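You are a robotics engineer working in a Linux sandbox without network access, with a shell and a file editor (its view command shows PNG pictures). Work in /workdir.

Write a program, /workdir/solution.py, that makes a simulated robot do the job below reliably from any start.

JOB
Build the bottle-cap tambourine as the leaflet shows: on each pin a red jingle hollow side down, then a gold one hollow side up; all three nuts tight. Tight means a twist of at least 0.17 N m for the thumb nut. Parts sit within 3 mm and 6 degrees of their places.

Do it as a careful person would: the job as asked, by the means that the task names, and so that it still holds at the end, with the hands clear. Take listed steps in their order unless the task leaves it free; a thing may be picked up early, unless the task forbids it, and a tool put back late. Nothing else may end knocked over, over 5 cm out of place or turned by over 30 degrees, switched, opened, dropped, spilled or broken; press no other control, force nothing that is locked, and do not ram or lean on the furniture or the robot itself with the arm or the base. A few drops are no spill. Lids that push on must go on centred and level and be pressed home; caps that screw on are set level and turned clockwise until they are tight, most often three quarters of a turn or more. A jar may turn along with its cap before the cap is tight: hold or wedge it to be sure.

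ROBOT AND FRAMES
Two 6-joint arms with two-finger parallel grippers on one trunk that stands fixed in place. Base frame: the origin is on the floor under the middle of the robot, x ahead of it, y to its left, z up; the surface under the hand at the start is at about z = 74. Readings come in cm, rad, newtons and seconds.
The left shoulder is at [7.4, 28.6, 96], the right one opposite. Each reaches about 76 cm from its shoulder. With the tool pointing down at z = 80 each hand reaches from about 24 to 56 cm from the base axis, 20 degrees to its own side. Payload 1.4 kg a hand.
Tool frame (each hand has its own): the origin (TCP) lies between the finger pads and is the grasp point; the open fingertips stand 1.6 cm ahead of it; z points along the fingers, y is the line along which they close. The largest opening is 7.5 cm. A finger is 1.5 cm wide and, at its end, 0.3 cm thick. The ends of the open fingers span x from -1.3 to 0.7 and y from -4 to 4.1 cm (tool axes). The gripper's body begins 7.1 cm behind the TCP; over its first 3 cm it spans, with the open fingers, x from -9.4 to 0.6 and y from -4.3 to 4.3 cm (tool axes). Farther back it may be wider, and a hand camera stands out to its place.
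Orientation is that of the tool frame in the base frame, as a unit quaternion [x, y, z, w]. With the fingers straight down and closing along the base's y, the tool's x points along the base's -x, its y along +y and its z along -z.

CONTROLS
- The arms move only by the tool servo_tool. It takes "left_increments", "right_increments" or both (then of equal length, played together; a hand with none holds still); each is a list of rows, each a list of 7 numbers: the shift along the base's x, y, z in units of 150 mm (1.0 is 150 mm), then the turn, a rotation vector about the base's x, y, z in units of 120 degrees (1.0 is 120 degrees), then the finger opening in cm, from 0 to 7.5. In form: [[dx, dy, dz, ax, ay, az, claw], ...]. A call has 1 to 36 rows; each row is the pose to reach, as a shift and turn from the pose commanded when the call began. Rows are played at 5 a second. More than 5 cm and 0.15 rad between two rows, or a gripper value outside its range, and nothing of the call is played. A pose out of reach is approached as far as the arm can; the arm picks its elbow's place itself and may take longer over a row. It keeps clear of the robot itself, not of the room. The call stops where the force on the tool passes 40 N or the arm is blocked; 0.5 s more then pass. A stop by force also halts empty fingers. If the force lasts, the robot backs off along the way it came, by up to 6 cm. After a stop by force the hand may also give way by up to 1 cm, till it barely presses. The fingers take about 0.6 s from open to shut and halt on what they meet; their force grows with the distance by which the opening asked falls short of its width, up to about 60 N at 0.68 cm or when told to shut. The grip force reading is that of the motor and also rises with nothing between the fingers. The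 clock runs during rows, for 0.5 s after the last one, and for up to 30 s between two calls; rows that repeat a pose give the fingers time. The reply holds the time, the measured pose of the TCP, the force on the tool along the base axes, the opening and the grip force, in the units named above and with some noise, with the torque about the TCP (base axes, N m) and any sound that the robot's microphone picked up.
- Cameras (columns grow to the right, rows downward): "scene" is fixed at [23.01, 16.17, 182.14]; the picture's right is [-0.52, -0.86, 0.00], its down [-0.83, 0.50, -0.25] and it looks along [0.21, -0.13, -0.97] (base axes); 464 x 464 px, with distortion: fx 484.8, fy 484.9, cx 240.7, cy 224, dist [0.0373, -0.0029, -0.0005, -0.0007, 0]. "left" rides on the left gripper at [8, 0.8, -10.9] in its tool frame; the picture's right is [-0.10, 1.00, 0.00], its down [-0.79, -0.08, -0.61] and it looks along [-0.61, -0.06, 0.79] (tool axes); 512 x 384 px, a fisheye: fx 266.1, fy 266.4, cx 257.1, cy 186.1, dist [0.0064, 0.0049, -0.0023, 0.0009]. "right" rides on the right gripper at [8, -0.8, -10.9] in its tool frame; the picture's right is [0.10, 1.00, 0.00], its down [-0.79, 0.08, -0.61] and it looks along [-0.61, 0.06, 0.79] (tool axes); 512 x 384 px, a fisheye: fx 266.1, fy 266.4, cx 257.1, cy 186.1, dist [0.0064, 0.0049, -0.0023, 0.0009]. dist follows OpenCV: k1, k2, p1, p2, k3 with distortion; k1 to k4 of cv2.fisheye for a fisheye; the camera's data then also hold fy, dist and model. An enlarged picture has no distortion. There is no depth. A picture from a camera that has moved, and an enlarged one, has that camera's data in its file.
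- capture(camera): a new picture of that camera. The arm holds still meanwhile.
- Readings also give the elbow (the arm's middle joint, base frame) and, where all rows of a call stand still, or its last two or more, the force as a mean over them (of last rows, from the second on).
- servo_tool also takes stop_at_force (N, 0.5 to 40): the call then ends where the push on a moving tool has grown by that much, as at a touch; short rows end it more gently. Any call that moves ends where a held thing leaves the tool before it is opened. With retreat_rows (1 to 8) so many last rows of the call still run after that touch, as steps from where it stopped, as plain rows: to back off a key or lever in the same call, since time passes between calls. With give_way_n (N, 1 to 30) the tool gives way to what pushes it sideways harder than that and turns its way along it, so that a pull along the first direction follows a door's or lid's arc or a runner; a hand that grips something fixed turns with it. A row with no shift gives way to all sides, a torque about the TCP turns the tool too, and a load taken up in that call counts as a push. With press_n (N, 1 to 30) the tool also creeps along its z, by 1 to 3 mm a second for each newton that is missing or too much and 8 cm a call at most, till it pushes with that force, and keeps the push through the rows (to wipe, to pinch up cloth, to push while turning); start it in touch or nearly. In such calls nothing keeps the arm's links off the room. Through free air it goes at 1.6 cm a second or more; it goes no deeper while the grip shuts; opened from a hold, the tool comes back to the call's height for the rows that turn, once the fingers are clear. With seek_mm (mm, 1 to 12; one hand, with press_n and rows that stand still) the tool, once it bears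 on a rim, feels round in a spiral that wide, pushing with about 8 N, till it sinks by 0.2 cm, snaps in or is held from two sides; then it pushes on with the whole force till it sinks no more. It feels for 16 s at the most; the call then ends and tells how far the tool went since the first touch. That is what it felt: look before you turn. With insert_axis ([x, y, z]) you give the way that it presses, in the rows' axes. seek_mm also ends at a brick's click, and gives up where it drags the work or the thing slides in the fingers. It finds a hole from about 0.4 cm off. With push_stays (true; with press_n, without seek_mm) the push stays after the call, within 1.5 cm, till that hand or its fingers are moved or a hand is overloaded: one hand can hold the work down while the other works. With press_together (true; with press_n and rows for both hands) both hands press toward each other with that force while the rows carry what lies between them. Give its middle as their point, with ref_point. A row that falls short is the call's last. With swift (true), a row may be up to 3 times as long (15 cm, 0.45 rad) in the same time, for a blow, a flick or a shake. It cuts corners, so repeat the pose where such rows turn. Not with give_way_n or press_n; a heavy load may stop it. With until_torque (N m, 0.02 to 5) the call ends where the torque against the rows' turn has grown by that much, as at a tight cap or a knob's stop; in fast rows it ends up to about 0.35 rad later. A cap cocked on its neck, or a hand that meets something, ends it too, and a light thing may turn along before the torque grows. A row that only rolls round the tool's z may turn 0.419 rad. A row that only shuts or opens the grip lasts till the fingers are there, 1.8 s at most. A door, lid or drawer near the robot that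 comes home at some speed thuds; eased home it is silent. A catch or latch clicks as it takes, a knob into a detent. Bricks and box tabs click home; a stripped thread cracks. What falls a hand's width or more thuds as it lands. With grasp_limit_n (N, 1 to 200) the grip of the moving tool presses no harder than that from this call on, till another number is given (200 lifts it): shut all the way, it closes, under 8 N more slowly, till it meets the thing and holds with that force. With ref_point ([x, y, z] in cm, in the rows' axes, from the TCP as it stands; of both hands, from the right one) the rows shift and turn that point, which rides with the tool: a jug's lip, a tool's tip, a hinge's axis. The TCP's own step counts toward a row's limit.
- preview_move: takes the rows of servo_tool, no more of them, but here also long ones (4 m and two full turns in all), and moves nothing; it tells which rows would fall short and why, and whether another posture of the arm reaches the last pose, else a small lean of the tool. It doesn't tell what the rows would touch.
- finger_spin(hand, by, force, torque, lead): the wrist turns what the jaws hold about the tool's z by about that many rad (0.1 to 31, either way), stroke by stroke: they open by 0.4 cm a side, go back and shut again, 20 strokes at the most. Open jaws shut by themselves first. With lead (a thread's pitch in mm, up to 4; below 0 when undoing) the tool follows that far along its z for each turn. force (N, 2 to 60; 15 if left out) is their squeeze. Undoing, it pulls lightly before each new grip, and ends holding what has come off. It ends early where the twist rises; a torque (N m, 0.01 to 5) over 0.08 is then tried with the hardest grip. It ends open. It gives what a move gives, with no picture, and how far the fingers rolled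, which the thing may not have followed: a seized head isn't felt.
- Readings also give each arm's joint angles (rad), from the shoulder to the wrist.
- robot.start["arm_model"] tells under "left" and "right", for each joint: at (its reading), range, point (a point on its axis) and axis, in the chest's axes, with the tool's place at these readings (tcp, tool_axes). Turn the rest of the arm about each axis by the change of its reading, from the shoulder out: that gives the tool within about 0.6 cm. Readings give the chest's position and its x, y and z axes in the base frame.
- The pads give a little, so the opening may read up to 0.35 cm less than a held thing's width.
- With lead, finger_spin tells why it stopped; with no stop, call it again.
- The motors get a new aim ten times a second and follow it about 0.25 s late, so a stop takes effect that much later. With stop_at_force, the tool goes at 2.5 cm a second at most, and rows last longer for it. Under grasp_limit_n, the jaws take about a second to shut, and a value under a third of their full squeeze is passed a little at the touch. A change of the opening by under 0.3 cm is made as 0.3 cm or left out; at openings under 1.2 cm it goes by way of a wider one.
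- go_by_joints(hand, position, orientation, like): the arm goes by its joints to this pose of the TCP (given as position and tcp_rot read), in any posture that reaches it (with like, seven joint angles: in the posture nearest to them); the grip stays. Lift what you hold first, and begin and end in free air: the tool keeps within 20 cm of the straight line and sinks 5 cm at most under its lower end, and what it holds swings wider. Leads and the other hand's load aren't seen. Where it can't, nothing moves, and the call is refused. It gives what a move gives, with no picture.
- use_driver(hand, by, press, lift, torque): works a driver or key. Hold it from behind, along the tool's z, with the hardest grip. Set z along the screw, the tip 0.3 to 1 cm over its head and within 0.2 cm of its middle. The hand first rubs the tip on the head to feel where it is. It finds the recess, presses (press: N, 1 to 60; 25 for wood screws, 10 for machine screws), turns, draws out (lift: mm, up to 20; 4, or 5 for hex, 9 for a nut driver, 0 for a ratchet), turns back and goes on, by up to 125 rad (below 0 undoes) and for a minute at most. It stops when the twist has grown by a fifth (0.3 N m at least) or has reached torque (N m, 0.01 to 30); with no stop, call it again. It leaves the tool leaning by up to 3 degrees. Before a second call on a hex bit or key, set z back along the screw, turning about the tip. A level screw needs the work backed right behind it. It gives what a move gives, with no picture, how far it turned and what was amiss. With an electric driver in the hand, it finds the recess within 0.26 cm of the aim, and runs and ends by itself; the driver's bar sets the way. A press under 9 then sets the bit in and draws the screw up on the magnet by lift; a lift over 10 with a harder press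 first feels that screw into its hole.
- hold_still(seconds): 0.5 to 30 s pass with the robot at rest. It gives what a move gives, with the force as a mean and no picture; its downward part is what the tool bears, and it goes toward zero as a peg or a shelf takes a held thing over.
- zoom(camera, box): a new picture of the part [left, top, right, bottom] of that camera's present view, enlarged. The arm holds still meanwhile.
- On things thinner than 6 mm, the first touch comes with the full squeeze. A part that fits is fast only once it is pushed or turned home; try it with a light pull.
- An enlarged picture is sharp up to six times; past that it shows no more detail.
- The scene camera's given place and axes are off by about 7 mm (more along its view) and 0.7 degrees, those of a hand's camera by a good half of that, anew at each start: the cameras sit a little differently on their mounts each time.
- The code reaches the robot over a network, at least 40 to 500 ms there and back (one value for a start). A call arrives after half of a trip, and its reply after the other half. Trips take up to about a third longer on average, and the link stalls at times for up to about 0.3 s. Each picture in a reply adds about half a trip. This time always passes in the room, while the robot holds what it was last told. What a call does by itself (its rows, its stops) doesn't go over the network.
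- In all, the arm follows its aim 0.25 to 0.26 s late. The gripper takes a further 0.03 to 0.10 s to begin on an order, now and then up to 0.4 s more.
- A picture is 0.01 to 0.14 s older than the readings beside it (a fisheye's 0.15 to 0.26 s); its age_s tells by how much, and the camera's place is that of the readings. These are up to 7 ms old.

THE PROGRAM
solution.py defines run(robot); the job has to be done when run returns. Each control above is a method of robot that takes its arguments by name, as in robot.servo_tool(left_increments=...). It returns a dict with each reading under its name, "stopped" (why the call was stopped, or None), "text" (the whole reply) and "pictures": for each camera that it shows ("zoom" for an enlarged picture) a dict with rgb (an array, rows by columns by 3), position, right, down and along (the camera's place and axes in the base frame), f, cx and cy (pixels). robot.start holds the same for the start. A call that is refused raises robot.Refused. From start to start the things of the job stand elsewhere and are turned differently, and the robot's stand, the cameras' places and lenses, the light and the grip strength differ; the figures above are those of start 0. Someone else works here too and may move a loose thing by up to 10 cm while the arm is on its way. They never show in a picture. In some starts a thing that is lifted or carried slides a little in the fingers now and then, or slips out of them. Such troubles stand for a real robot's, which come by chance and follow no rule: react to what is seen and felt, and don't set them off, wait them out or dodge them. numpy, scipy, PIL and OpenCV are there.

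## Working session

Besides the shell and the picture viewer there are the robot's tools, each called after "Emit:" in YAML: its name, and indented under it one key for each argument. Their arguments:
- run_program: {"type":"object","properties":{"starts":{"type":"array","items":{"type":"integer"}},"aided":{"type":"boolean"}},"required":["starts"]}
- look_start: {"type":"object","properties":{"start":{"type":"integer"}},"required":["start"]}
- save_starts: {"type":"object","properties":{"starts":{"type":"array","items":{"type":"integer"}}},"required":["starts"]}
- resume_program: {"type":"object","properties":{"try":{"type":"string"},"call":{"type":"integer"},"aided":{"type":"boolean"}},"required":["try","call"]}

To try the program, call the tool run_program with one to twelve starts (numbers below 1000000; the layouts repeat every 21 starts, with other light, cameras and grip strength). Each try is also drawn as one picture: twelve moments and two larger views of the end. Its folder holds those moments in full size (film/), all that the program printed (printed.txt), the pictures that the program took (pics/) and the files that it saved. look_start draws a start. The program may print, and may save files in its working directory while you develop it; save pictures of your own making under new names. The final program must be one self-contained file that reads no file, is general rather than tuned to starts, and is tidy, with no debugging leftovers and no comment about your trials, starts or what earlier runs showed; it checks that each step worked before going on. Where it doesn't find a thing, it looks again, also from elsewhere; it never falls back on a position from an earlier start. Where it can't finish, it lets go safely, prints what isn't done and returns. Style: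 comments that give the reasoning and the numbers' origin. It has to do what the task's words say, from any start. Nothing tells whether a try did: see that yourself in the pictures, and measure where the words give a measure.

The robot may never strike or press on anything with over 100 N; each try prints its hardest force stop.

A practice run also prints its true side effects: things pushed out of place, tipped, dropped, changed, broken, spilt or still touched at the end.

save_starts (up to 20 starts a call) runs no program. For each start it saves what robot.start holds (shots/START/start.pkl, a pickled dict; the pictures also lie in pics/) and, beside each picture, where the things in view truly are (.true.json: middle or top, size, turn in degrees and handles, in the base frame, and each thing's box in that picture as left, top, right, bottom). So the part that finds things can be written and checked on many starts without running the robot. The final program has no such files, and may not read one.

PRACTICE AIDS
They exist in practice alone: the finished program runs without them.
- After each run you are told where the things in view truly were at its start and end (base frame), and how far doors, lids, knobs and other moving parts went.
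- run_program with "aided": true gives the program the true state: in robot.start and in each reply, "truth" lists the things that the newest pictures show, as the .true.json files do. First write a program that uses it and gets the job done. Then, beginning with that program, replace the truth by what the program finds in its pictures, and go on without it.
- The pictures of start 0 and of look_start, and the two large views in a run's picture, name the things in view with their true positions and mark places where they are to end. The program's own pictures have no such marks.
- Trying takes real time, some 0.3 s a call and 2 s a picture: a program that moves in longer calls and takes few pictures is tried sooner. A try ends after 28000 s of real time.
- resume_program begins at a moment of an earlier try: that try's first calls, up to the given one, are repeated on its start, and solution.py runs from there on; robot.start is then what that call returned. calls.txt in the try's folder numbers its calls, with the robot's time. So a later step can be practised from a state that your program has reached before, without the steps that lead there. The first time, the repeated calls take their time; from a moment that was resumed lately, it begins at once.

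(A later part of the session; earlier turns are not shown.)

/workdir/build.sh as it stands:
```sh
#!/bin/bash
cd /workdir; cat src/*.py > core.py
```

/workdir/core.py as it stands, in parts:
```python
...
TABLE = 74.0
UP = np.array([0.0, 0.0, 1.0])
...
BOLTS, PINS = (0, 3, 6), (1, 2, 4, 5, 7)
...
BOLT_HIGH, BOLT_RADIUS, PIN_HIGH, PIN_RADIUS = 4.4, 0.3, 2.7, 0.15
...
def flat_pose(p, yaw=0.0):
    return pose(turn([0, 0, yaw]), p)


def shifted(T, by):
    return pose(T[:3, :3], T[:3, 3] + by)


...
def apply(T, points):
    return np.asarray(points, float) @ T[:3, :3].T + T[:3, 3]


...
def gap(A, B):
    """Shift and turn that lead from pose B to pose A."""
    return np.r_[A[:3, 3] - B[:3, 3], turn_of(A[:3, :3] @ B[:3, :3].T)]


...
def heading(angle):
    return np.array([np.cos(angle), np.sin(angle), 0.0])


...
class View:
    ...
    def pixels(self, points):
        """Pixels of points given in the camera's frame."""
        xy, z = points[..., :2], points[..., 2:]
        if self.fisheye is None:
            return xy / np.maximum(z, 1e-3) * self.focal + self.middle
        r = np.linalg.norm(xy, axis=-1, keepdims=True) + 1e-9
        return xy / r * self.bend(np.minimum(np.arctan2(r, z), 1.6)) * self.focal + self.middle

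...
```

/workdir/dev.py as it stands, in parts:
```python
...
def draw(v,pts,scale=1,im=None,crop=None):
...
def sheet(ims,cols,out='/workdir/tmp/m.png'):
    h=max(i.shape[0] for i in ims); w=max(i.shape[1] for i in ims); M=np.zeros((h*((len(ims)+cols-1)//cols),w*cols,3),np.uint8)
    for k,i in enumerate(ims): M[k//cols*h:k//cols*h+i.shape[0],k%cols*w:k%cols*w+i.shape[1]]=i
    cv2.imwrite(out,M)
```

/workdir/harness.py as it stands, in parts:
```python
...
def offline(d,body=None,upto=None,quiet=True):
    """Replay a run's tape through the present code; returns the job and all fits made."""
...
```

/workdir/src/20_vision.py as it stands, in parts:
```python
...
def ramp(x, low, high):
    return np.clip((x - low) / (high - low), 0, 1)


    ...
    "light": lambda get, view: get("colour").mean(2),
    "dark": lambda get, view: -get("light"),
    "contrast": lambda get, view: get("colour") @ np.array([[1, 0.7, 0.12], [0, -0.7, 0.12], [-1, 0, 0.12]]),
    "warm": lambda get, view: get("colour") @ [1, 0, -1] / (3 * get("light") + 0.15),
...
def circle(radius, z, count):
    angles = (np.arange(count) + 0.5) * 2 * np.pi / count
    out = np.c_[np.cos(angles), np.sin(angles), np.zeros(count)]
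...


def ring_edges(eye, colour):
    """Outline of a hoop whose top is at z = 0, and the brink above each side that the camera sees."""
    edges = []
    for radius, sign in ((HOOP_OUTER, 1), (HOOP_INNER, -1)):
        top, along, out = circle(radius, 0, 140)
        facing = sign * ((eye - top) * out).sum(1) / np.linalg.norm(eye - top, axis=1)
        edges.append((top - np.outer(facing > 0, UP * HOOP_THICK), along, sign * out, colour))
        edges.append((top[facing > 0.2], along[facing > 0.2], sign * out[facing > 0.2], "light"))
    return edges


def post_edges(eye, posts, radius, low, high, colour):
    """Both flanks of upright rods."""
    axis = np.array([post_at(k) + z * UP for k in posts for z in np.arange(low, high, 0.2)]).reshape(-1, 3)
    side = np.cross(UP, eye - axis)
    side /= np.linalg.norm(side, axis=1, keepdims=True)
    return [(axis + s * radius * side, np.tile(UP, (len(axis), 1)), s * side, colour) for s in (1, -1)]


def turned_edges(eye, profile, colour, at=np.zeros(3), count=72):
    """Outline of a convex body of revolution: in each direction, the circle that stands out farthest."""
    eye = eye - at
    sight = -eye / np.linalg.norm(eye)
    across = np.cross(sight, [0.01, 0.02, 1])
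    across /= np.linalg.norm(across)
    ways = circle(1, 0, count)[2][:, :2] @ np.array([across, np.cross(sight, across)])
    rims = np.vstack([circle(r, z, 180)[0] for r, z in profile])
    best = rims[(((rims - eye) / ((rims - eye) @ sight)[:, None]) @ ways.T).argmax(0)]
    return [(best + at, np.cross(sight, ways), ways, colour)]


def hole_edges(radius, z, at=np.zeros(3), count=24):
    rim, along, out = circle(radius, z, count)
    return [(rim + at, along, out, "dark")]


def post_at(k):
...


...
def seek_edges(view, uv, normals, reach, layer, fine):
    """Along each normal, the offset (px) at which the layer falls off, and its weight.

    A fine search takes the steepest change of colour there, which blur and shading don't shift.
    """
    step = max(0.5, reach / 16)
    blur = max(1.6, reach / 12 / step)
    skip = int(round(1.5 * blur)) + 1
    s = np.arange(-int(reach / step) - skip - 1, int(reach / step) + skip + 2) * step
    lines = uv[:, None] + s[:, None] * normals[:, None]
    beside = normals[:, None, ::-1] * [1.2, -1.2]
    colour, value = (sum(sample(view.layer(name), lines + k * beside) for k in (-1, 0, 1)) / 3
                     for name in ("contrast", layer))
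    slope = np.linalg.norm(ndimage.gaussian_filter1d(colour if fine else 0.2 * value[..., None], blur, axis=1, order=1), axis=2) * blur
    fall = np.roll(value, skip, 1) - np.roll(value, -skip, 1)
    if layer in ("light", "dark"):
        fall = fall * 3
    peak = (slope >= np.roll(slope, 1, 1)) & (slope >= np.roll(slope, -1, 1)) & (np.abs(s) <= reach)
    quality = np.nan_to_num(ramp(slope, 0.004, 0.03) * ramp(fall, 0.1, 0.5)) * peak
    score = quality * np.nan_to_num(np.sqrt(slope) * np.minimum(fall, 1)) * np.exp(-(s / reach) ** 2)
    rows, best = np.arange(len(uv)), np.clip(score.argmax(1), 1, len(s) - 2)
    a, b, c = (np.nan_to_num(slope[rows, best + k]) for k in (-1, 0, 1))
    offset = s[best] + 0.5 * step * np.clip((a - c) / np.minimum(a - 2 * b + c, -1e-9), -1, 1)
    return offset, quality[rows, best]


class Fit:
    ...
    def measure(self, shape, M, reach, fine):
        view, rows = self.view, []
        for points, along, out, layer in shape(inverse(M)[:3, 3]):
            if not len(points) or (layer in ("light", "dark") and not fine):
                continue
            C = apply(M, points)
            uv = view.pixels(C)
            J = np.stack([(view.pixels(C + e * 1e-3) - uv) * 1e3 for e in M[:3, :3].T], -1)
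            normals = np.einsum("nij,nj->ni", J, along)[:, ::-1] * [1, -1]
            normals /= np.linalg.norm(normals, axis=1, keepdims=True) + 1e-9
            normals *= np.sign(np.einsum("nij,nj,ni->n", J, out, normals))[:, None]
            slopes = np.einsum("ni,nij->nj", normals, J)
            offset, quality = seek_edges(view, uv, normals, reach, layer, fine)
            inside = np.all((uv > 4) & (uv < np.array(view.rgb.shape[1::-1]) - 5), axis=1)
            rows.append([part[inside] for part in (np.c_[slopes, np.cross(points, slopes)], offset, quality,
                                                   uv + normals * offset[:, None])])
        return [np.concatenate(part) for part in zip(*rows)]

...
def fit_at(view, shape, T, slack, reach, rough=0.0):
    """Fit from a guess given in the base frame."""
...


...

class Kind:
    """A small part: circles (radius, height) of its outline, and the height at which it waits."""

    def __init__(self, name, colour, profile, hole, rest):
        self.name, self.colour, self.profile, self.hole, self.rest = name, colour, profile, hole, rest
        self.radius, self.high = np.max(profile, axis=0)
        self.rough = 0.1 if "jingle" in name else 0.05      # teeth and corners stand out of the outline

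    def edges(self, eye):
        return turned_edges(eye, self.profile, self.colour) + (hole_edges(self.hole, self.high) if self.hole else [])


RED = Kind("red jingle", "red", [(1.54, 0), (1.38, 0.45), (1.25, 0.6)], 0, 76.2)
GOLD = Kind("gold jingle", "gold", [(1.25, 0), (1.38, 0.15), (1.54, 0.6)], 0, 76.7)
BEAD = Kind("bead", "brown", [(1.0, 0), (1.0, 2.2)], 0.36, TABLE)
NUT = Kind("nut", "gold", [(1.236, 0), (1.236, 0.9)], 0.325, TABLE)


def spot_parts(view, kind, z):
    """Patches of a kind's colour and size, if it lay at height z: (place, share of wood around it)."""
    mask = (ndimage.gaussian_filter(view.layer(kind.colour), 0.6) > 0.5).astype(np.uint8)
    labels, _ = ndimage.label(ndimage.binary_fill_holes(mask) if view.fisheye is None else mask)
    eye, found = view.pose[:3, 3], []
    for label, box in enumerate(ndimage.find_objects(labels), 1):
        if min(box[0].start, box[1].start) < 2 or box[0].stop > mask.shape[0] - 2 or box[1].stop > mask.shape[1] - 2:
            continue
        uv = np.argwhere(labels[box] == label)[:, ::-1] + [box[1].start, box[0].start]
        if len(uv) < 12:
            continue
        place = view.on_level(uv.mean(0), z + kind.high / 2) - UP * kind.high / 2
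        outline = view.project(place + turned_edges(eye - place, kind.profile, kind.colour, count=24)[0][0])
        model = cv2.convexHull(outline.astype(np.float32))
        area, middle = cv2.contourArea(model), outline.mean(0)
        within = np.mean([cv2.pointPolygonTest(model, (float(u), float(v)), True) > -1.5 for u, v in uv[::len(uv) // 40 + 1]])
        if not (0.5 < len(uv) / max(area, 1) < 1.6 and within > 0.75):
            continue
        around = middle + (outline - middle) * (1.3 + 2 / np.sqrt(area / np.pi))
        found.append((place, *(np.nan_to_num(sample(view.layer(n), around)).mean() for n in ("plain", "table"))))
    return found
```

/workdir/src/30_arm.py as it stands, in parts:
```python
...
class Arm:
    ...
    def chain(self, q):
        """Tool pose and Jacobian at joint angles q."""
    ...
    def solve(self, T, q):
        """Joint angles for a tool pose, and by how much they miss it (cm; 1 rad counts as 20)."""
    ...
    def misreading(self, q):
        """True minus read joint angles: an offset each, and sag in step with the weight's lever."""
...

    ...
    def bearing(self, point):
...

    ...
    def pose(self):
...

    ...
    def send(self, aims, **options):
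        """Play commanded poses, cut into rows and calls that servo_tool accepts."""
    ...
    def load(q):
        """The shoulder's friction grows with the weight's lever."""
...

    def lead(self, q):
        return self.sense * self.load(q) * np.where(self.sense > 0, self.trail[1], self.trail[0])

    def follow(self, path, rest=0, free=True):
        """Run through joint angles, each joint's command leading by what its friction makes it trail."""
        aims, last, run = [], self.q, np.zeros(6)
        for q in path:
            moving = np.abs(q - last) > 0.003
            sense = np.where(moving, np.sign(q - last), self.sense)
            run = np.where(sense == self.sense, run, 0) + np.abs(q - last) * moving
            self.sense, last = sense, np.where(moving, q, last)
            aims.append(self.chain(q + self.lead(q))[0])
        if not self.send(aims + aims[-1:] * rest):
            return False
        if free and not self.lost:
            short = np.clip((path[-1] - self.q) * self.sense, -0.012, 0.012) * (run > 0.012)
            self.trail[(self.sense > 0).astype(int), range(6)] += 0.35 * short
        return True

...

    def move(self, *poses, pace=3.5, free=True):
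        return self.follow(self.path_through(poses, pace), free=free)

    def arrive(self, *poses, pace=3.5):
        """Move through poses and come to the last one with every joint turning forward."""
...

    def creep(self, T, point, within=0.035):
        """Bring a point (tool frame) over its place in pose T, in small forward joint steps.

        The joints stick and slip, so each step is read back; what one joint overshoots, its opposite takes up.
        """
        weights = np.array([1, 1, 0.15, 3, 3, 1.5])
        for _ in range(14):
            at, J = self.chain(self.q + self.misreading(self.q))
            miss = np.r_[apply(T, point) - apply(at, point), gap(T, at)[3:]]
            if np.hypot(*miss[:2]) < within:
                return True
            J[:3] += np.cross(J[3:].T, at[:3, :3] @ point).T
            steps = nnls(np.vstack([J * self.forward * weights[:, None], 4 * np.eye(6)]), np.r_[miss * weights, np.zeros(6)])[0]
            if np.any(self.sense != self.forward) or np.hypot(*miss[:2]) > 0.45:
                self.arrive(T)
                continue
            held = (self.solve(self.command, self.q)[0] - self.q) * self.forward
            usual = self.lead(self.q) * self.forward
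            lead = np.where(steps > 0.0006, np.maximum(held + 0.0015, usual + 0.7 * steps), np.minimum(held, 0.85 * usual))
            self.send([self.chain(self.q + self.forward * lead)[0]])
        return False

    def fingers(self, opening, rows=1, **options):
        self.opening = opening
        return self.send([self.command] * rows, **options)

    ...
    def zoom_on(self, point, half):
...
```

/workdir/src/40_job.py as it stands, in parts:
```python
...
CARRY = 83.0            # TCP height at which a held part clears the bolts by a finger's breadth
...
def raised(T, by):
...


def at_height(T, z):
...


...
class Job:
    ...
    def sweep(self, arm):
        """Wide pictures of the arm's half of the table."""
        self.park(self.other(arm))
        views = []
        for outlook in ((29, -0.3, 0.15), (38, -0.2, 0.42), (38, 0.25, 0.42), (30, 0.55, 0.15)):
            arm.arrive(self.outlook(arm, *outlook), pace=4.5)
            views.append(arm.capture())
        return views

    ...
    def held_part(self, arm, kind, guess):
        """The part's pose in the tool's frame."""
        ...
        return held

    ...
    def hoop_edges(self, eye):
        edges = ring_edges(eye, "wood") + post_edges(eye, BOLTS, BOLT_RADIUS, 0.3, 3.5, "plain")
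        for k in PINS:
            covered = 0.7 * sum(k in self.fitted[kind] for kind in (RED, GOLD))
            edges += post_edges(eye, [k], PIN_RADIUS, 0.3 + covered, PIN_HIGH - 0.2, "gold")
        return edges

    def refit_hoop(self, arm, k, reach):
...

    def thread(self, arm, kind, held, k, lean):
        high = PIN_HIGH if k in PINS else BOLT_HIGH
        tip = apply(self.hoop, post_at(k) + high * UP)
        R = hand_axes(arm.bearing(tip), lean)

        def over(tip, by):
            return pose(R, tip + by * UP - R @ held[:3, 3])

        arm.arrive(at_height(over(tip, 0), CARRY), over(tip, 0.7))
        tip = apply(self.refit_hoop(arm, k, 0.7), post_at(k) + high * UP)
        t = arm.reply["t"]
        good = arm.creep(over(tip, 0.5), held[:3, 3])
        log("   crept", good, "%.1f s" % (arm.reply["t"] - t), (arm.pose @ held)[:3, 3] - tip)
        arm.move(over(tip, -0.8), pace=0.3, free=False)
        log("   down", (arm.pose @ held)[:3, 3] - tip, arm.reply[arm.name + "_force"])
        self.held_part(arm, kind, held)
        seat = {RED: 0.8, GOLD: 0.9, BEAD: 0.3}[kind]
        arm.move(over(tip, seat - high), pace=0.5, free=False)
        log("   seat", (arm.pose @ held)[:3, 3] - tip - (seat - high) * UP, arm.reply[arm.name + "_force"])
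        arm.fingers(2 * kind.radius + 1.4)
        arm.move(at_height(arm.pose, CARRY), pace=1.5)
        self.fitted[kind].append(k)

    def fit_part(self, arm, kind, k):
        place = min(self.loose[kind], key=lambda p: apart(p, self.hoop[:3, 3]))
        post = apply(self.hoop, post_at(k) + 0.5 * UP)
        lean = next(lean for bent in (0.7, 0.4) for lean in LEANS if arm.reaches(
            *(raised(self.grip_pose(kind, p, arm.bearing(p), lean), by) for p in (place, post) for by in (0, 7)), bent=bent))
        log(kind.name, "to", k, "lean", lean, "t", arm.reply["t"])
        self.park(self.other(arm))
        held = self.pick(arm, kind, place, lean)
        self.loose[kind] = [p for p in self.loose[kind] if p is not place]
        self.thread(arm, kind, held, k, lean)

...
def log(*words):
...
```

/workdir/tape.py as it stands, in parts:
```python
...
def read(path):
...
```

```bash
cd /workdir; grep -v checkpoint runs/009_start7/log.txt | cut -c1-130 | head -150
```

```text
[34] misfits [3.1 0.6 1.  1.7 2.1 3.4 1.7 2.5 1.  1.6 2.6 2.4 5.3 2.4 1.2 0.9 1. ]
[34] red jingle [[36.9, -27.4], [35.7, -32.4], [34.6, -37.4], [33.7, -42.6], [32.6, -47.6]]
[34] gold jingle [[37.9, -48.9], [40.1, -38.8], [39.0, -43.9], [42.4, -28.7], [41.3, -33.8]]
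[34] bead [[24.1, 11.2], [26.0, 3.0]]
[34] nut [[59.1, -34.4], [22.3, -11.3], [26.7, -15.4]]
[34] red jingle to 1 lean 0.2 t 61.9
[36]    found red jingle [ 36.69 -27.4   76.43] share 0.69
[37]    grip off [-0.07 -0.02 -0.04]
[38]    width 3.04 13.7
[39]    held [ 0.08 -0.01 -0.06] [-0.51 -0.64  0.1 ] share 0.67
[42]    held [ 0.09 -0.01 -0.07] [-0.61 -0.37  0.12] share 0.69
[44]    hoop [-0.01  0.1  -0.15] [ 0.29  0.36 -1.  ] share 0.58
[54]    crept True 9.2 s [-0.01  0.01 -0.52]
[55]    down [-0.13 -0.2  -1.26] [6.9, 4.9, -2.9]
[56]    held [ 0.06  0.01 -0.08] [ 0.38  0.13 -0.07] share 0.64
[57]    seat [-0.18 -0.17 -0.17] [-4.0, -1.5, 3.1]
[59] red jingle to 2 lean 0.3 t 96.0
[61]    found red jingle [ 35.38 -32.41  76.55] share 0.78
[62]    grip off [-0.11  0.11 -0.06]
[63]    width 3.0 13.8
[64]    held [ 0.11  0.11 -0.09] [-0.47 -0.05  0.14] share 0.65
[67]    held [ 0.1   0.11 -0.07] [-0.58 -0.16  0.17] share 0.69
[69]    hoop [-0.16 -0.01 -0.11] [0.41 0.39 0.03] share 0.51
[78]    crept True 8.1 s [0.01 0.02 0.12]
[79]    down [ 0.04  0.12 -0.31] [6.0, 4.1, 6.2]
[80]    held [-0.18 -0.01  0.1 ] [-1.92  1.31  0.6 ] share 0.50
[81]    seat [0.07 0.16 1.4 ] [0.9, 0.9, 7.2]
[83] red jingle to 4 lean 0.0 t 128.3
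[85]    found red jingle [ 34.47 -37.46  76.33] share 0.67
[86]    grip off [ 0.11 -0.04  0.02]
[87]    width 3.04 13.6
[88]    held [ 0.24  0.01 -0.21] [ 0.05 -1.24  0.  ] share 0.61
[91]    held [ 0.15  0.01 -0.12] [ 0.87 -2.06  0.02] share 0.64
[93]    hoop [ 0.01 -0.16 -0.08] [0.43 0.59 0.1 ] share 0.55
[100]    crept True 6.4 s [-0.02 -0.01  0.3 ]
[101]    down [-0.11  0.12 -0.68] [0.2, -0.7, 2.0]
[102]    held [ 0.03 -0.02 -0.03] [-1.25  0.54 -0.03] share 0.56
[103]    seat [-0.27  0.05  0.06] [-1.7, -2.5, 2.5]
[105] red jingle to 5 lean 0.0 t 160.2
[107]    found red jingle [ 33.36 -42.51  76.31] share 0.67
[108]    grip off [-0.01  0.03  0.02]
[109]    width 3.07 12.9
[110]    held [ 0.1   0.01 -0.07] [ 0.45 -0.71  0.01] share 0.65
[113]    held [ 0.1   0.01 -0.09] [ 0.02 -0.85  0.  ] share 0.67
[115]    hoop [-0.02 -0.01  0.07] [0.53 0.55 0.15] share 0.49
[124]    crept True 8.1 s [0.03 0.02 0.33]
[125]    down [-0.06  0.08 -0.75] [0.7, -1.3, 3.1]
[126]    held [ 0.07 -0.01 -0.07] [-0.16 -0.4   0.  ] share 0.54
[127]    seat [ 0.04 -0.1   0.08] [-1.4, -0.4, 2.4]
[129] red jingle to 7 lean 0.0 t 192.7
[131]    found red jingle [ 32.22 -47.51  76.36] share 0.67
[132]    grip off [0.04 0.05 0.01]
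[133]    width 3.07 15.1
[134]    held [ 0.09  0.06 -0.06] [ 0.53 -0.58  0.  ] share 0.68
[137]    held [ 0.08  0.05 -0.06] [-0.06 -0.53  0.  ] share 0.69
[139]    hoop [-0.02  0.12 -0.01] [0.28 0.51 0.12] share 0.41
[148]    crept True 7.9 s [0.01 0.02 0.23]
[149]    down [-0.17 -0.22 -0.87] [-2.4, -0.8, 3.0]
[150]    held [-0.02 -0.01  0.03] [-0.68 -0.06 -0.01] share 0.68
[151]    seat [-0.18 -0.2  -0.03] [-3.1, -0.3, 2.6]
[153] gold jingle to 1 lean 0.2 t 225.6
[155]    found gold jingle [ 42.04 -28.59  76.79] share 0.58
[156]    grip off [-0.06 -0.07  0.04]
[157]    width 3.0 14.5
[158]    held [-0.08 -0.09  0.15] [ 0.89 -2.59 -0.18] share 0.56
[161]    held [-0.08 -0.09  0.14] [ 0.81 -2.47 -0.16] share 0.61
[163]    hoop [ 0.1   0.09 -0.13] [ 0.33  0.3  -0.55] share 0.49
[166]    crept True 2.9 s [-0.01 -0.02  0.56]
[167]    down [-0.28 -0.12 -0.02] [2.9, 1.2, 7.7]
[168]    held [-0.04  0.    0.03] [ 0.45 -1.81 -0.09] share 0.56
[169]    seat [-0.3  -0.05  1.66] [-2.5, -1.9, 8.3]
[171] gold jingle to 2 lean 0.3 t 251.3
[173]    found gold jingle [ 40.77 -33.6   76.89] share 0.65
[174]    grip off [-0.1  -0.02  0.1 ]
[175]    width 3.04 10.3
[176]    held [-0.01 -0.02  0.08] [-0.21 -1.96  0.07] share 0.69
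[179]    held [-0.03 -0.02  0.11] [ 0.18 -2.22 -0.04] share 0.75
[181]    hoop [-0.07 -0.07 -0.14] [0.47 0.38 0.18] share 0.51
[184]    crept True 2.9 s [ 0.   -0.03  0.39]
[185]    down [-0.    0.03 -0.6 ] [-0.5, -1.4, 2.7]
[186]    held [-0.11  0.02  0.16] [-0.51 -1.48  0.13] share 0.71
[187]    seat [-0.13  0.1   0.  ] [0.5, 0.3, 2.5]
[189] gold jingle to 4 lean 0.0 t 277.4
[191]    found gold jingle [ 39.89 -38.69  76.64] share 0.56
[192]    grip off [ 0.   -0.01 -0.02]
[193]    width 3.04 13.6
[194]    held [ 0.04 -0.04  0.02] [ 0.33 -1.5  -0.01] share 0.56
[197]    held [ 0.04 -0.04  0.03] [ 0.25 -1.69 -0.01] share 0.69
[199]    hoop [ 0.04 -0.09 -0.07] [0.34 0.57 0.47] share 0.53
[213]    crept False 12.4 s [-0.04 -0.04  0.11]
[214]    down [-0.01 -0.15 -0.89] [-2.6, -1.9, 2.3]
[215]    held [-0.02 -0.01 -0.01] [ 0.21 -1.04 -0.  ] share 0.51
[216]    seat [ 0.06 -0.05 -0.  ] [0.0, -0.4, 2.9]
[218] gold jingle to 5 lean 0.0 t 314.2
[220]    found gold jingle [ 38.74 -43.7   76.72] share 0.51
[221]    grip off [-0.04 -0.09 -0.05]
[222]    width 3.04 15.1
[223]    held [ 0.09 -0.1   0.01] [ 0.51 -0.28  0.  ] share 0.42
[226]    held [ 0.06 -0.09  0.04] [ 1.16 -0.74  0.01] share 0.67
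[228]    hoop [-0.05 -0.06  0.07] [ 0.46  0.57 -0.27] share 0.44
[232]    crept True 3.7 s [0.   0.   0.35]
[233]    down [ 0.   -0.04 -0.7 ] [-0.3, 0.3, 3.7]
[234]    held [-0.02 -0.01  0.01] [ 0.09 -0.62 -0.01] share 0.51
[235]    seat [ 0.05 -0.01  0.1 ] [0.2, 0.6, 2.5]
[237] gold jingle to 7 lean 0.0 t 342.6
[239]    found gold jingle [ 37.64 -48.7   76.68] share 0.50
[240]    grip off [ 0.08 -0.08 -0.03]
[241]    width 3.04 14.3
[242]    held [-0.06 -0.02  0.1 ] [ 0.27 -1.23  0.01] share 0.54
[245]    held [ 0.01 -0.02  0.03] [ 0.11 -0.94 -0.  ] share 0.64
[247]    hoop [-0.02  0.13 -0.04] [ 0.26  0.47 -0.07] share 0.41
[252]    crept True 4.5 s [-0.02  0.    0.46]
[253]    down [ 0.06 -0.1  -0.82] [-0.1, 0.3, 2.0]
[254]    held [-0.04 -0.01  0.05] [ 0.12 -1.7  -0.01] share 0.54
[255]    seat [ 0.02 -0.09  0.02] [0.4, -0.1, 3.1]
[257] bead to 0 lean 0.5 t 35.0
[260]    found bead [25.72  2.94 74.25] share 0.98
[261]    grip off [-0.03  0.08 -0.07]
[262]    width 1.91 15.4
[263]    held [ 0.12 -0.06 -0.13] [ 0.28  0.2  -0.15] share 0.62
[266]    held [ 0.13 -0.06 -0.14] [ 0.27  0.26 -0.15] share 0.73
[268]    hoop [-0.02  0.01  0.01] [-0.15  0.15  1.1 ] share 0.45
[282]    crept False 12.2 s [-0.15 -0.17 -0.  ]
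[283]    down [-0.05  0.08 -0.67] [1.7, -1.6, 2.9]
[284]    held [-0.   -0.    0.01] [-0.09  0.21  0.05] share 0.69
[285]    seat [-0.15 -0.06  0.25] [1.1, -0.7, 2.4]
[287] bead to 3 lean 0.0 t 412.2
[289]    found bead [23.87 10.99 74.2 ] share 0.93
[290]    grip off [-0.04 -0.05  0.04]
[291]    width 1.91 15.4
[292]    held [ 0.14 -0.12 -0.09] [0.12 0.27 0.  ] share 0.49
[295]    held [ 0.13 -0.12 -0.08] [ 0.05  0.22 -0.  ] share 0.56
[297]    hoop [ 0.04  0.03 -0.04] [ 0.01  0.38 -0.45] share 0.46
[311]    crept False 12.5 s [-0.17 -0.22  0.22]
[312]    down [-0.   -0.02  0.01] [-1.5, -0.9, 5.2]
[313]    held [-0.  0.  0.] [-0.1  -0.03 -0.  ] share 0.64
[314]    seat [0.24 0.24 0.5 ] [0.4, 1.0, 6.5]
[316] Traceback (most recent call last):
  File "/workdir/harness.py", line 31, in go
    try: (body or core.Job.steps)(job)
         ~~~~~~~~~~~~~~~~~~~~~~~~^^^^^
  File "/workdir/core.py", line 907, in steps
    self.fit_part(arm, kind, k)
    ~~~~~~~~~~~~~^^^^^^^^^^^^^^
  File "/workdir/core.py", line 890, in fit_part
    place = min(self.loose[kind], key=lambda p: apart(p, self.hoop[:3, 3]))
ValueError: min() iterable argument is empty
```

```bash
cd /workdir; cat >> dev.py <<'E'
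import harness
def overlay(f,size=400,pad=1.25):
    v=f.view; uv=np.vstack([v.pixels(apply(f.local,e[0])) for e in f.model if len(e[0])]); H,W=v.rgb.shape[:2]
    lo=np.clip(uv.min(0),0,[W,H]); hi=np.clip(uv.max(0),0,[W,H]); c=(lo+hi)/2; h=min(max(hi-lo)/2*pad,W/2)
    im=draw(v,[f.found],size/(2*int(h)),crop=[int(c[0])-int(h),int(c[1])-int(h),int(c[0])+int(h),int(c[1])+int(h)])
    s=size/(2*int(h)); o=np.array([int(c[0])-int(h),int(c[1])-int(h)])
    for u in (uv-o+.5)*s-.5:
        if 0<=u[0]<im.shape[1]-1 and 0<=u[1]<im.shape[0]-1: im[int(round(u[1])),int(round(u[0]))]=(255,0,255)
    cv2.putText(im,'%d %.2f'%(f.call,f.share),(3,14),0,0.5,(255,255,255),1); return im
def show(fits,calls,cols=4,size=320): sheet([overlay(f,size) for c in calls for f in fits if f.call==c],cols)
E
cat > tmp/t14.py <<'E'
from dev import *
job,fits=harness.offline('runs/009_start7')
pickle.dump([(f.call,f.view,f.local) for f in fits],open('tmp/f.pkl','wb')) if 0 else 0
show(fits,[36,42,113,69,155,161,226,199,260,266,295,297])
E
./py tmp/t14.py 2>&1 | tail -3
```

```text
  File "/workdir/core.py", line 890, in fit_part
    place = min(self.loose[kind], key=lambda p: apart(p, self.hoop[:3, 3]))
ValueError: min() iterable argument is empty
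```

View /workdir/tmp/m.png

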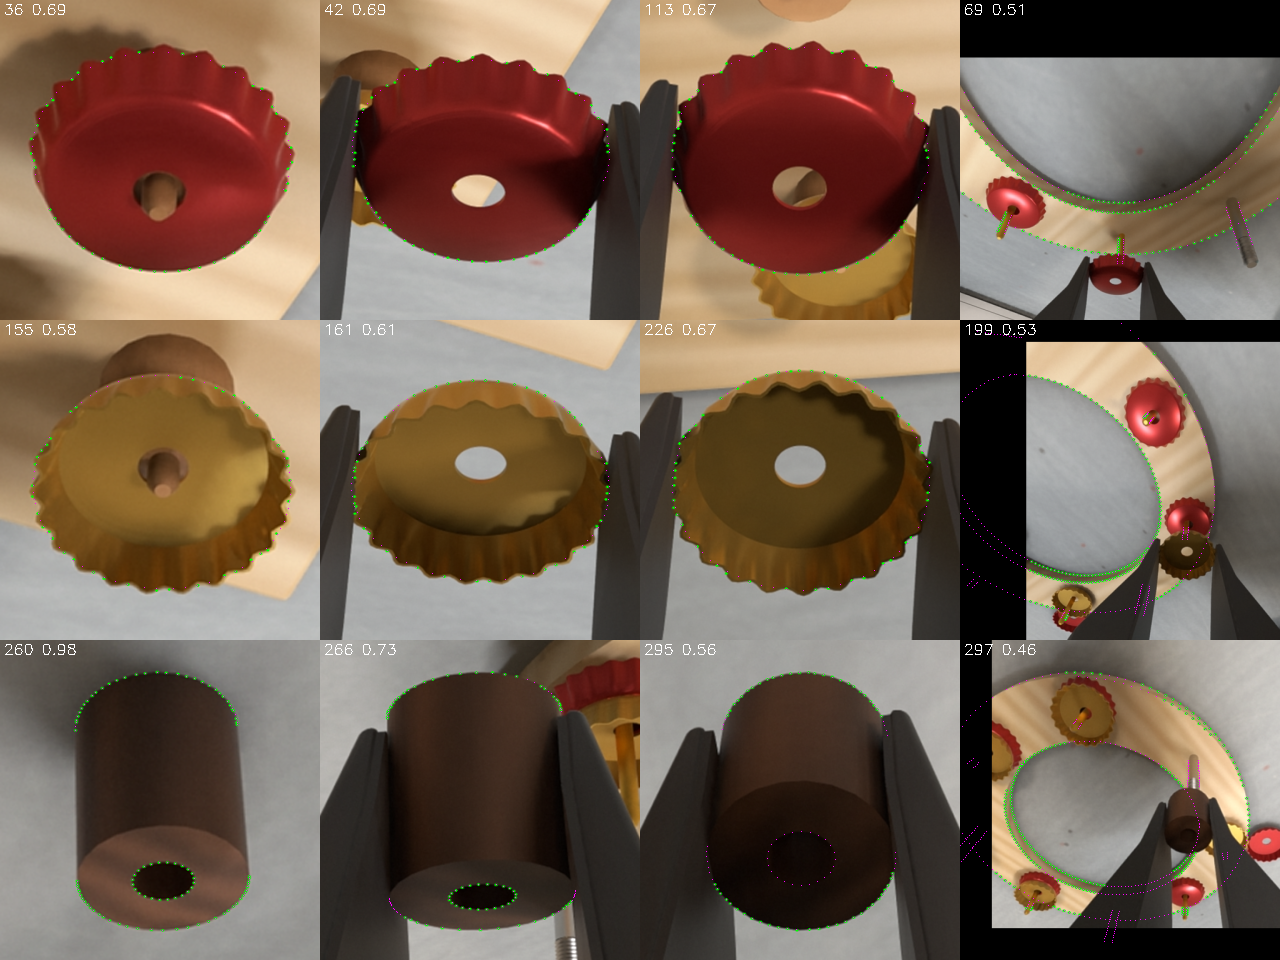

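```bash
cd /workdir; python - <<'E'
s=open('src/30_arm.py').read()
s=s.replace('''    def lead(self, q):
        return self.sense * self.load(q) * np.where(self.sense > 0, self.trail[1], self.trail[0])
''','''    def lead(self, q):
        """How far each command has to be ahead of its joint; a resting joint's lies midway, so it can't creep."""
        down, up = self.trail * self.load(q)
        return (up - down) / 2 + self.sense * (up + down) / 2
''')
s=s.replace("""            self.trail[(self.sense > 0).astype(int), range(6)] += 0.35 * short
""","""            self.trail[(self.sense > 0).astype(int), range(6)] += 0.3 * short
""")
s=s.replace('''    def move(self, *poses, pace=3.5, free=True):
        return''','''    def move(self, *poses, pace=3.5, free=True):
        self.sense = np.zeros(6)
        return''')
a=s.index('    def creep('); b=s.index('    def fingers(')
s=s[:a]+'''    def turn_joints(self, by, rows=1, free=False):
        """Turn some joints while the others rest."""
        self.sense = np.sign(by)
        path = [self.q + by * (k + 1) / rows for k in range(rows)]
        return self.send([self.chain(q + self.lead(q))[0] for q in path + path[-1:] * (rows > 1)])

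    def motion_of(self, point):
        """Where a point of the tool's frame is, and how it moves with each joint."""
        T, J = self.chain(self.q + self.misreading(self.q))
        return apply(T, point), J[:3] + np.cross(J[3:].T, T[:3, :3] @ point).T

    def sink(self, point, z):
        """Lower a point to height z with the shoulder alone: its arc is the same however the joint sticks and slips."""
        at, J = self.motion_of(point)
        return self.turn_joints(np.eye(6)[1] * (z - at[2]) / J[2, 1], rows=int(abs(z - at[2]) / 0.3) + 2)

    def aim(self, point, target, within):
        """Trim the wrist's pitch and roll, the two finest joints, till sink would bring the point to the target."""
        extra, before = np.zeros(6), self.q
        for _ in range(12):
            at, J = self.motion_of(point)
            slant = J[:2, 1] / J[2, 1]
            miss = target[:2] - at[:2] - slant * (target[2] - at[2])
            if np.hypot(*miss) < within:
                return True
            landing = (J[:2] - np.outer(slant, J[2]))[:, [3, 5]]
            steps = np.zeros(6)
            steps[[3, 5]] = np.linalg.solve(landing, miss)
            if np.abs(steps).max() > 0.12:
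                return False
            steps[[3, 5]] *= np.linalg.norm(landing, axis=0) * np.abs(steps[[3, 5]]) > 0.5 * within
            stuck = (np.sign(steps) == self.sense) & (np.abs(self.q - before) < 0.4 * np.abs(steps))
            extra = np.where(stuck, extra + 0.0025, 0)
            before = self.q
            self.turn_joints(0.8 * steps + np.sign(steps) * extra)
        return False

'''+s[b:]
s=s.replace("def turn_joints(self, by, rows=1, free=False)","def turn_joints(self, by, rows=1)")
open('src/30_arm.py','w').write(s)

s=open('src/20_vision.py').read()
s=s.replace('''    "dark": lambda get, view: -get("light"),
''','''    "bright": lambda get, view: 1.5 * np.log(get("light") + 0.05),
    "dark": lambda get, view: -get("bright"),
''')
s=s.replace('''    if layer in ("light", "dark"):
        fall = fall * 3
''','')
s=s.replace('sign * out[facing > 0.2], "light"))','sign * out[facing > 0.2], "bright"))').replace('layer in ("light", "dark") and not fine','layer in ("bright", "dark") and not fine')
s=s.replace("ramp(slope, 0.004, 0.03)","ramp(slope, 0.002, 0.012)")
s=s.replace('''    best = rims[(((rims - eye) / ((rims - eye) @ sight)[:, None]) @ ways.T).argmax(0)]
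    return [(best + at, np.cross(sight, ways), ways, colour)]
''','''    best = rims[(((rims - eye) / ((rims - eye) @ sight)[:, None]) @ ways.T).argmax(0)]
    return [(best + at, np.cross(sight, ways), ways, colour)]
''')
s=s.replace('''def post_edges(eye, posts, radius, low, high, colour):
    """Both flanks of upright rods."""
    axis = np.array([post_at(k) + z * UP for k in posts for z in np.arange(low, high, 0.2)]).reshape(-1, 3)
    side = np.cross(UP, eye - axis)
    side /= np.linalg.norm(side, axis=1, keepdims=True)
    return [(axis + s * radius * side, np.tile(UP, (len(axis), 1)), s * side, colour) for s in (1, -1)]
''','''def rod_edges(eye, feet, radius, low, high, colour):
    """Both flanks of upright rods."""
    axis = np.array([foot + z * UP for foot in feet for z in np.arange(low, high, 0.15)]).reshape(-1, 3)
    toward = (eye - axis) * [1, 1, 0]
    level = np.maximum(np.linalg.norm(toward, axis=1, keepdims=True), radius * 1.01)
    toward, sine = toward / level, radius / level
    flanks = [sine * toward + s * np.sqrt(1 - sine ** 2) * np.cross(UP, toward) for s in (1, -1)]
    return [(axis + radius * out, np.tile(UP, (len(axis), 1)), out, colour) for out in flanks]
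''')
s=s.replace('''def hole_edges(radius, z, at=np.zeros(3), count=24):
    rim, along, out = circle(radius, z, count)
    return [(rim + at, along, out, "dark")]
''','''def hole_edges(radius, z, colour=None, at=np.zeros(3), count=24):
    """A deep hole is dark; through one in thin metal, something other than its colour shows."""
    rim, along, out = circle(radius, z, count)
    return [(rim + at, along, -out, colour or "bright")]
''')
a=s.index('class Kind:'); b=s.index('def spot_parts')
s=s[:a]+'''class Kind:
    """A small part: the circles (radius, height) of its outline and of its hole, and the height at which it waits."""

    def __init__(self, name, colour, profile, hole, rest):
        self.name, self.colour, self.profile, self.hole, self.rest = name, colour, profile, hole, rest
        self.radius, self.high = np.max(profile, axis=0)
        self.jingle = rest > TABLE
        self.rough = 0.17 if self.jingle else 0.07      # teeth and corners stand out of the outline

    def edges(self, eye):
        edges = turned_edges(eye, self.profile, self.colour) + hole_edges(*self.hole, self.colour if self.jingle else None)
        return edges if self.jingle else edges + rod_edges(eye, [np.zeros(3)], self.radius, 0.15, self.high, self.colour)


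RED = Kind("red jingle", "red", [(1.54, 0), (1.38, 0.45), (1.25, 0.6)], (0.31, 0.58), 76.2)
GOLD = Kind("gold jingle", "gold", [(1.25, 0), (1.38, 0.15), (1.54, 0.6)], (0.31, 0.03), 76.7)
BEAD = Kind("bead", "brown", [(1.0, 0), (1.0, 2.2)], (0.36, 2.2), TABLE)
NUT = Kind("nut", "gold", [(1.236, 0), (1.236, 0.9)], (0.325, 0.9), TABLE)


'''+s[b:]
open('src/20_vision.py','w').write(s)

s=open('src/40_job.py').read()
s=s.replace('''post_edges(eye, BOLTS, BOLT_RADIUS, 0.3, 3.5, "plain")''','''rod_edges(eye, map(post_at, BOLTS), BOLT_RADIUS, 0.3, 2.5, "dark")''')
s=s.replace("post_edges(eye, [k], PIN_RADIUS","rod_edges(eye, [post_at(k)], PIN_RADIUS")
s=s.replace("(30, 0.55, 0.15))","(27, 0.6, 0.0))")
a=s.index("        arm.arrive(at_height(over(tip, 0), CARRY), over(tip, 0.7))"); b=s.index("    def fit_part")
s=s[:a]+'''        point = apply(held, (kind.hole[1] if kind.jingle else 0) * UP)       # where the post enters the hole
        seat = {RED: 0.8, GOLD: 0.9, BEAD: 0.3}[kind]
        for attempt in range(4):
            hover = over(tip, 0.5)
            arm.arrive(at_height(hover, max(arm.pose[2, 3], hover[2, 3])), shifted(hover, 0.25 * heading(arm.bearing(tip))))
            arm.turn_joints(np.zeros(6))
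            tip = apply(self.refit_hoop(arm, k, 0.7), post_at(k) + high * UP)
            t = arm.reply["t"]
            good = arm.aim(point, tip, 0.04)
            log("   aimed", good, "%.1f s" % (arm.reply["t"] - t), apply(arm.pose, point) - tip)
            if not good:
                continue
            arm.sink(point, tip[2] - 0.8)
            log("   down", apply(arm.pose, point) - tip, arm.reply[arm.name + "_force"])
            if apply(arm.pose, point)[2] < tip[2] - 0.4:
                break
            self.held_part(arm, kind, held)
            tip = apply(self.refit_hoop(arm, k, 0.4), post_at(k) + high * UP)
            log("   BLOCKED", apply(arm.pose, point) - tip)
            arm.move(raised(arm.pose, 1.2), pace=0.6, free=False)
        R = arm.pose[:3, :3]
        arm.move(over(tip, seat - high), pace=0.5, free=False)
        log("   seat", (arm.pose @ held)[:3, 3] - tip - (seat - high) * UP, arm.reply[arm.name + "_force"])
        arm.fingers(2 * kind.radius + 1.4)
        arm.turn_joints(np.zeros(6))
        self.fitted[kind].append(k)
        H = self.refit_hoop(arm, k, 0.4)
        P = H @ flat_pose(post_at(k) + (0.6 if kind is GOLD else 0) * UP)
        f = fit_at(arm.zoom_on(apply(P, kind.high / 2 * UP), 46), kind.edges, P, [0.5, 0.5, 0.5, 0.01, 0.01, 1e-3], 0.5, kind.rough)
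        log("   SEATED", gap(f.pose, P)[:3], np.degrees(gap(f.pose, P)[3:]), "%.2f" % f.share)
        arm.move(at_height(arm.pose, CARRY), pace=1.5)

'''+s[b:]
open('src/40_job.py','w').write(s)
E
./build.sh
```

```text
(no output)
```

Emit:
run_program:
  starts: [7,28]

```text
start 7: the program ran to its end; ended at 662 s after 534 calls; force stops 1, the hardest at 41 N; side effects: none; picture: runs/010_start7/film.png
truly, at the start (base frame, cm): pinned hoop middle [43.4, -4.0, 76.6], turned 0.0 degrees; teal hoop middle [36.8, 26.0, 75.9], turned -90.0 degrees; red jingle middle [39.0, -27.0, 76.5], turned -101.0 degrees; gold jingle middle [44.5, -28.1, 77.0], turned -101.0 degrees; red jingle middle [38.0, -32.1, 76.5], turned -78.0 degrees; gold jingle middle [43.5, -33.2, 77.0], turned -78.0 degrees; red jingle middle [37.0, -37.2, 76.5], turned -55.0 degrees; gold jingle middle [42.5, -38.3, 77.0], turned -55.0 degrees; red jingle middle [35.9, -42.3, 76.5], turned -32.0 degrees; gold jingle middle [41.4, -43.4, 77.0], turned -32.0 degrees; red jingle middle [34.9, -47.4, 76.5], turned -9.0 degrees; gold jingle middle [40.4, -48.5, 77.0], turned -9.0 degrees; spacer bead middle [27.3, 3.1, 75.1], turned 46.0 degrees; spacer bead middle [25.3, 11.1, 75.1], turned -53.0 degrees; spacer bead middle [21.1, 8.1, 75.1], turned -74.0 degrees; thumb nut middle [28.3, -15.2, 74.4], turned -66.0 degrees
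truly, at the end (base frame, cm): pinned hoop middle [43.5, -4.4, 76.6], turned 4.0 degrees; teal hoop middle [36.8, 26.0, 75.9], turned -90.0 degrees; red jingle middle [51.6, -3.9, 75.2], turned -73.0 degrees; gold jingle middle [51.7, -3.9, 75.9], turned -73.0 degrees; gold jingle middle [49.1, 1.8, 75.2], turned -33.0 degrees; red jingle middle [38.8, 3.9, 75.2], turned -71.0 degrees; gold jingle middle [37.1, 1.1, 75.2], turned 16.0 degrees; red jingle middle [35.2, -5.0, 75.2], turned 31.0 degrees; gold jingle middle [35.3, -4.9, 75.9], turned 37.0 degrees; red jingle middle [44.1, -12.7, 75.2], turned 52.0 degrees; gold jingle middle [44.1, -12.6, 75.9], turned 46.0 degrees; spacer bead middle [48.4, -11.0, 76.0], turned 67.0 degrees; spacer bead middle [44.5, 3.8, 76.0], turned -43.0 degrees; spacer bead middle [21.1, 8.1, 75.1], turned -74.0 degrees; thumb nut middle [28.3, -15.2, 74.4], turned -66.0 degrees; thumb nut middle [23.9, -11.1, 74.4], turned -179.0 degrees

start 28: the program ran to its end; ended at 529 s after 447 calls; force stops 1, the hardest at 40 N; side effects: none; picture: runs/010_start28/film.png
truly, at the start (base frame, cm): pinned hoop middle [43.4, -4.0, 76.6], turned 0.0 degrees; teal hoop middle [36.8, 26.0, 75.9], turned -90.0 degrees; red jingle middle [39.0, -27.0, 76.5], turned -101.0 degrees; gold jingle middle [44.5, -28.1, 77.0], turned -101.0 degrees; red jingle middle [38.0, -32.1, 76.5], turned -78.0 degrees; gold jingle middle [43.5, -33.2, 77.0], turned -78.0 degrees; red jingle middle [37.0, -37.2, 76.5], turned -55.0 degrees; gold jingle middle [42.5, -38.3, 77.0], turned -55.0 degrees; red jingle middle [35.9, -42.3, 76.5], turned -32.0 degrees; gold jingle middle [41.4, -43.4, 77.0], turned -32.0 degrees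; red jingle middle [34.9, -47.4, 76.5], turned -9.0 degrees; gold jingle middle [40.4, -48.5, 77.0], turned -9.0 degrees; spacer bead middle [27.3, 3.1, 75.1], turned 46.0 degrees; spacer bead middle [25.3, 11.1, 75.1], turned -53.0 degrees; spacer bead middle [21.1, 8.1, 75.1], turned -74.0 degrees; thumb nut middle [28.3, -15.2, 74.4], turned -66.0 degrees
truly, at the end (base frame, cm): pinned hoop middle [44.0, -4.7, 76.6], turned 1.0 degrees; teal hoop middle [36.8, 26.0, 75.9], turned -90.0 degrees; red jingle middle [52.4, -4.5, 75.2], turned -76.0 degrees; gold jingle middle [52.4, -4.6, 75.9], turned -77.0 degrees; red jingle middle [50.8, 4.9, 74.3], turned -3.0 degrees; gold jingle middle [49.8, 1.2, 75.2], turned -38.0 degrees; red jingle middle [38.1, 1.1, 75.2], turned 5.0 degrees; gold jingle middle [38.0, 1.1, 75.9], turned 4.0 degrees; red jingle middle [35.6, -4.9, 75.2], turned 25.0 degrees; gold jingle middle [35.8, -4.8, 75.9], turned 29.0 degrees; red jingle middle [44.2, -13.0, 75.2], turned 47.0 degrees; gold jingle middle [44.2, -13.0, 75.9], turned 47.0 degrees; spacer bead middle [48.6, -10.9, 76.0], turned 50.0 degrees; spacer bead middle [25.3, 11.1, 75.1], turned -53.0 degrees; spacer bead middle [21.1, 8.1, 75.1], turned -74.0 degrees; thumb nut middle [28.3, -15.2, 74.4], turned -66.0 degrees
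re.py", line 935, in fit_part
    held = self.pick(arm, kind, place, lean)
  File "/workdir/core.py", line 863, in pick
    grip = self.grip_pose(kind, place, yaw, lean)
  File "/workdir/core.py", line 837, in grip_pose
    return pose(R, place + height * UP - R @ [0, 0, FINGERTIP - depth])
                   ~~~~~~^~~~~~~~~~~~~
TypeError: unsupported operand type(s) for +: 'NoneType' and 'float'
```

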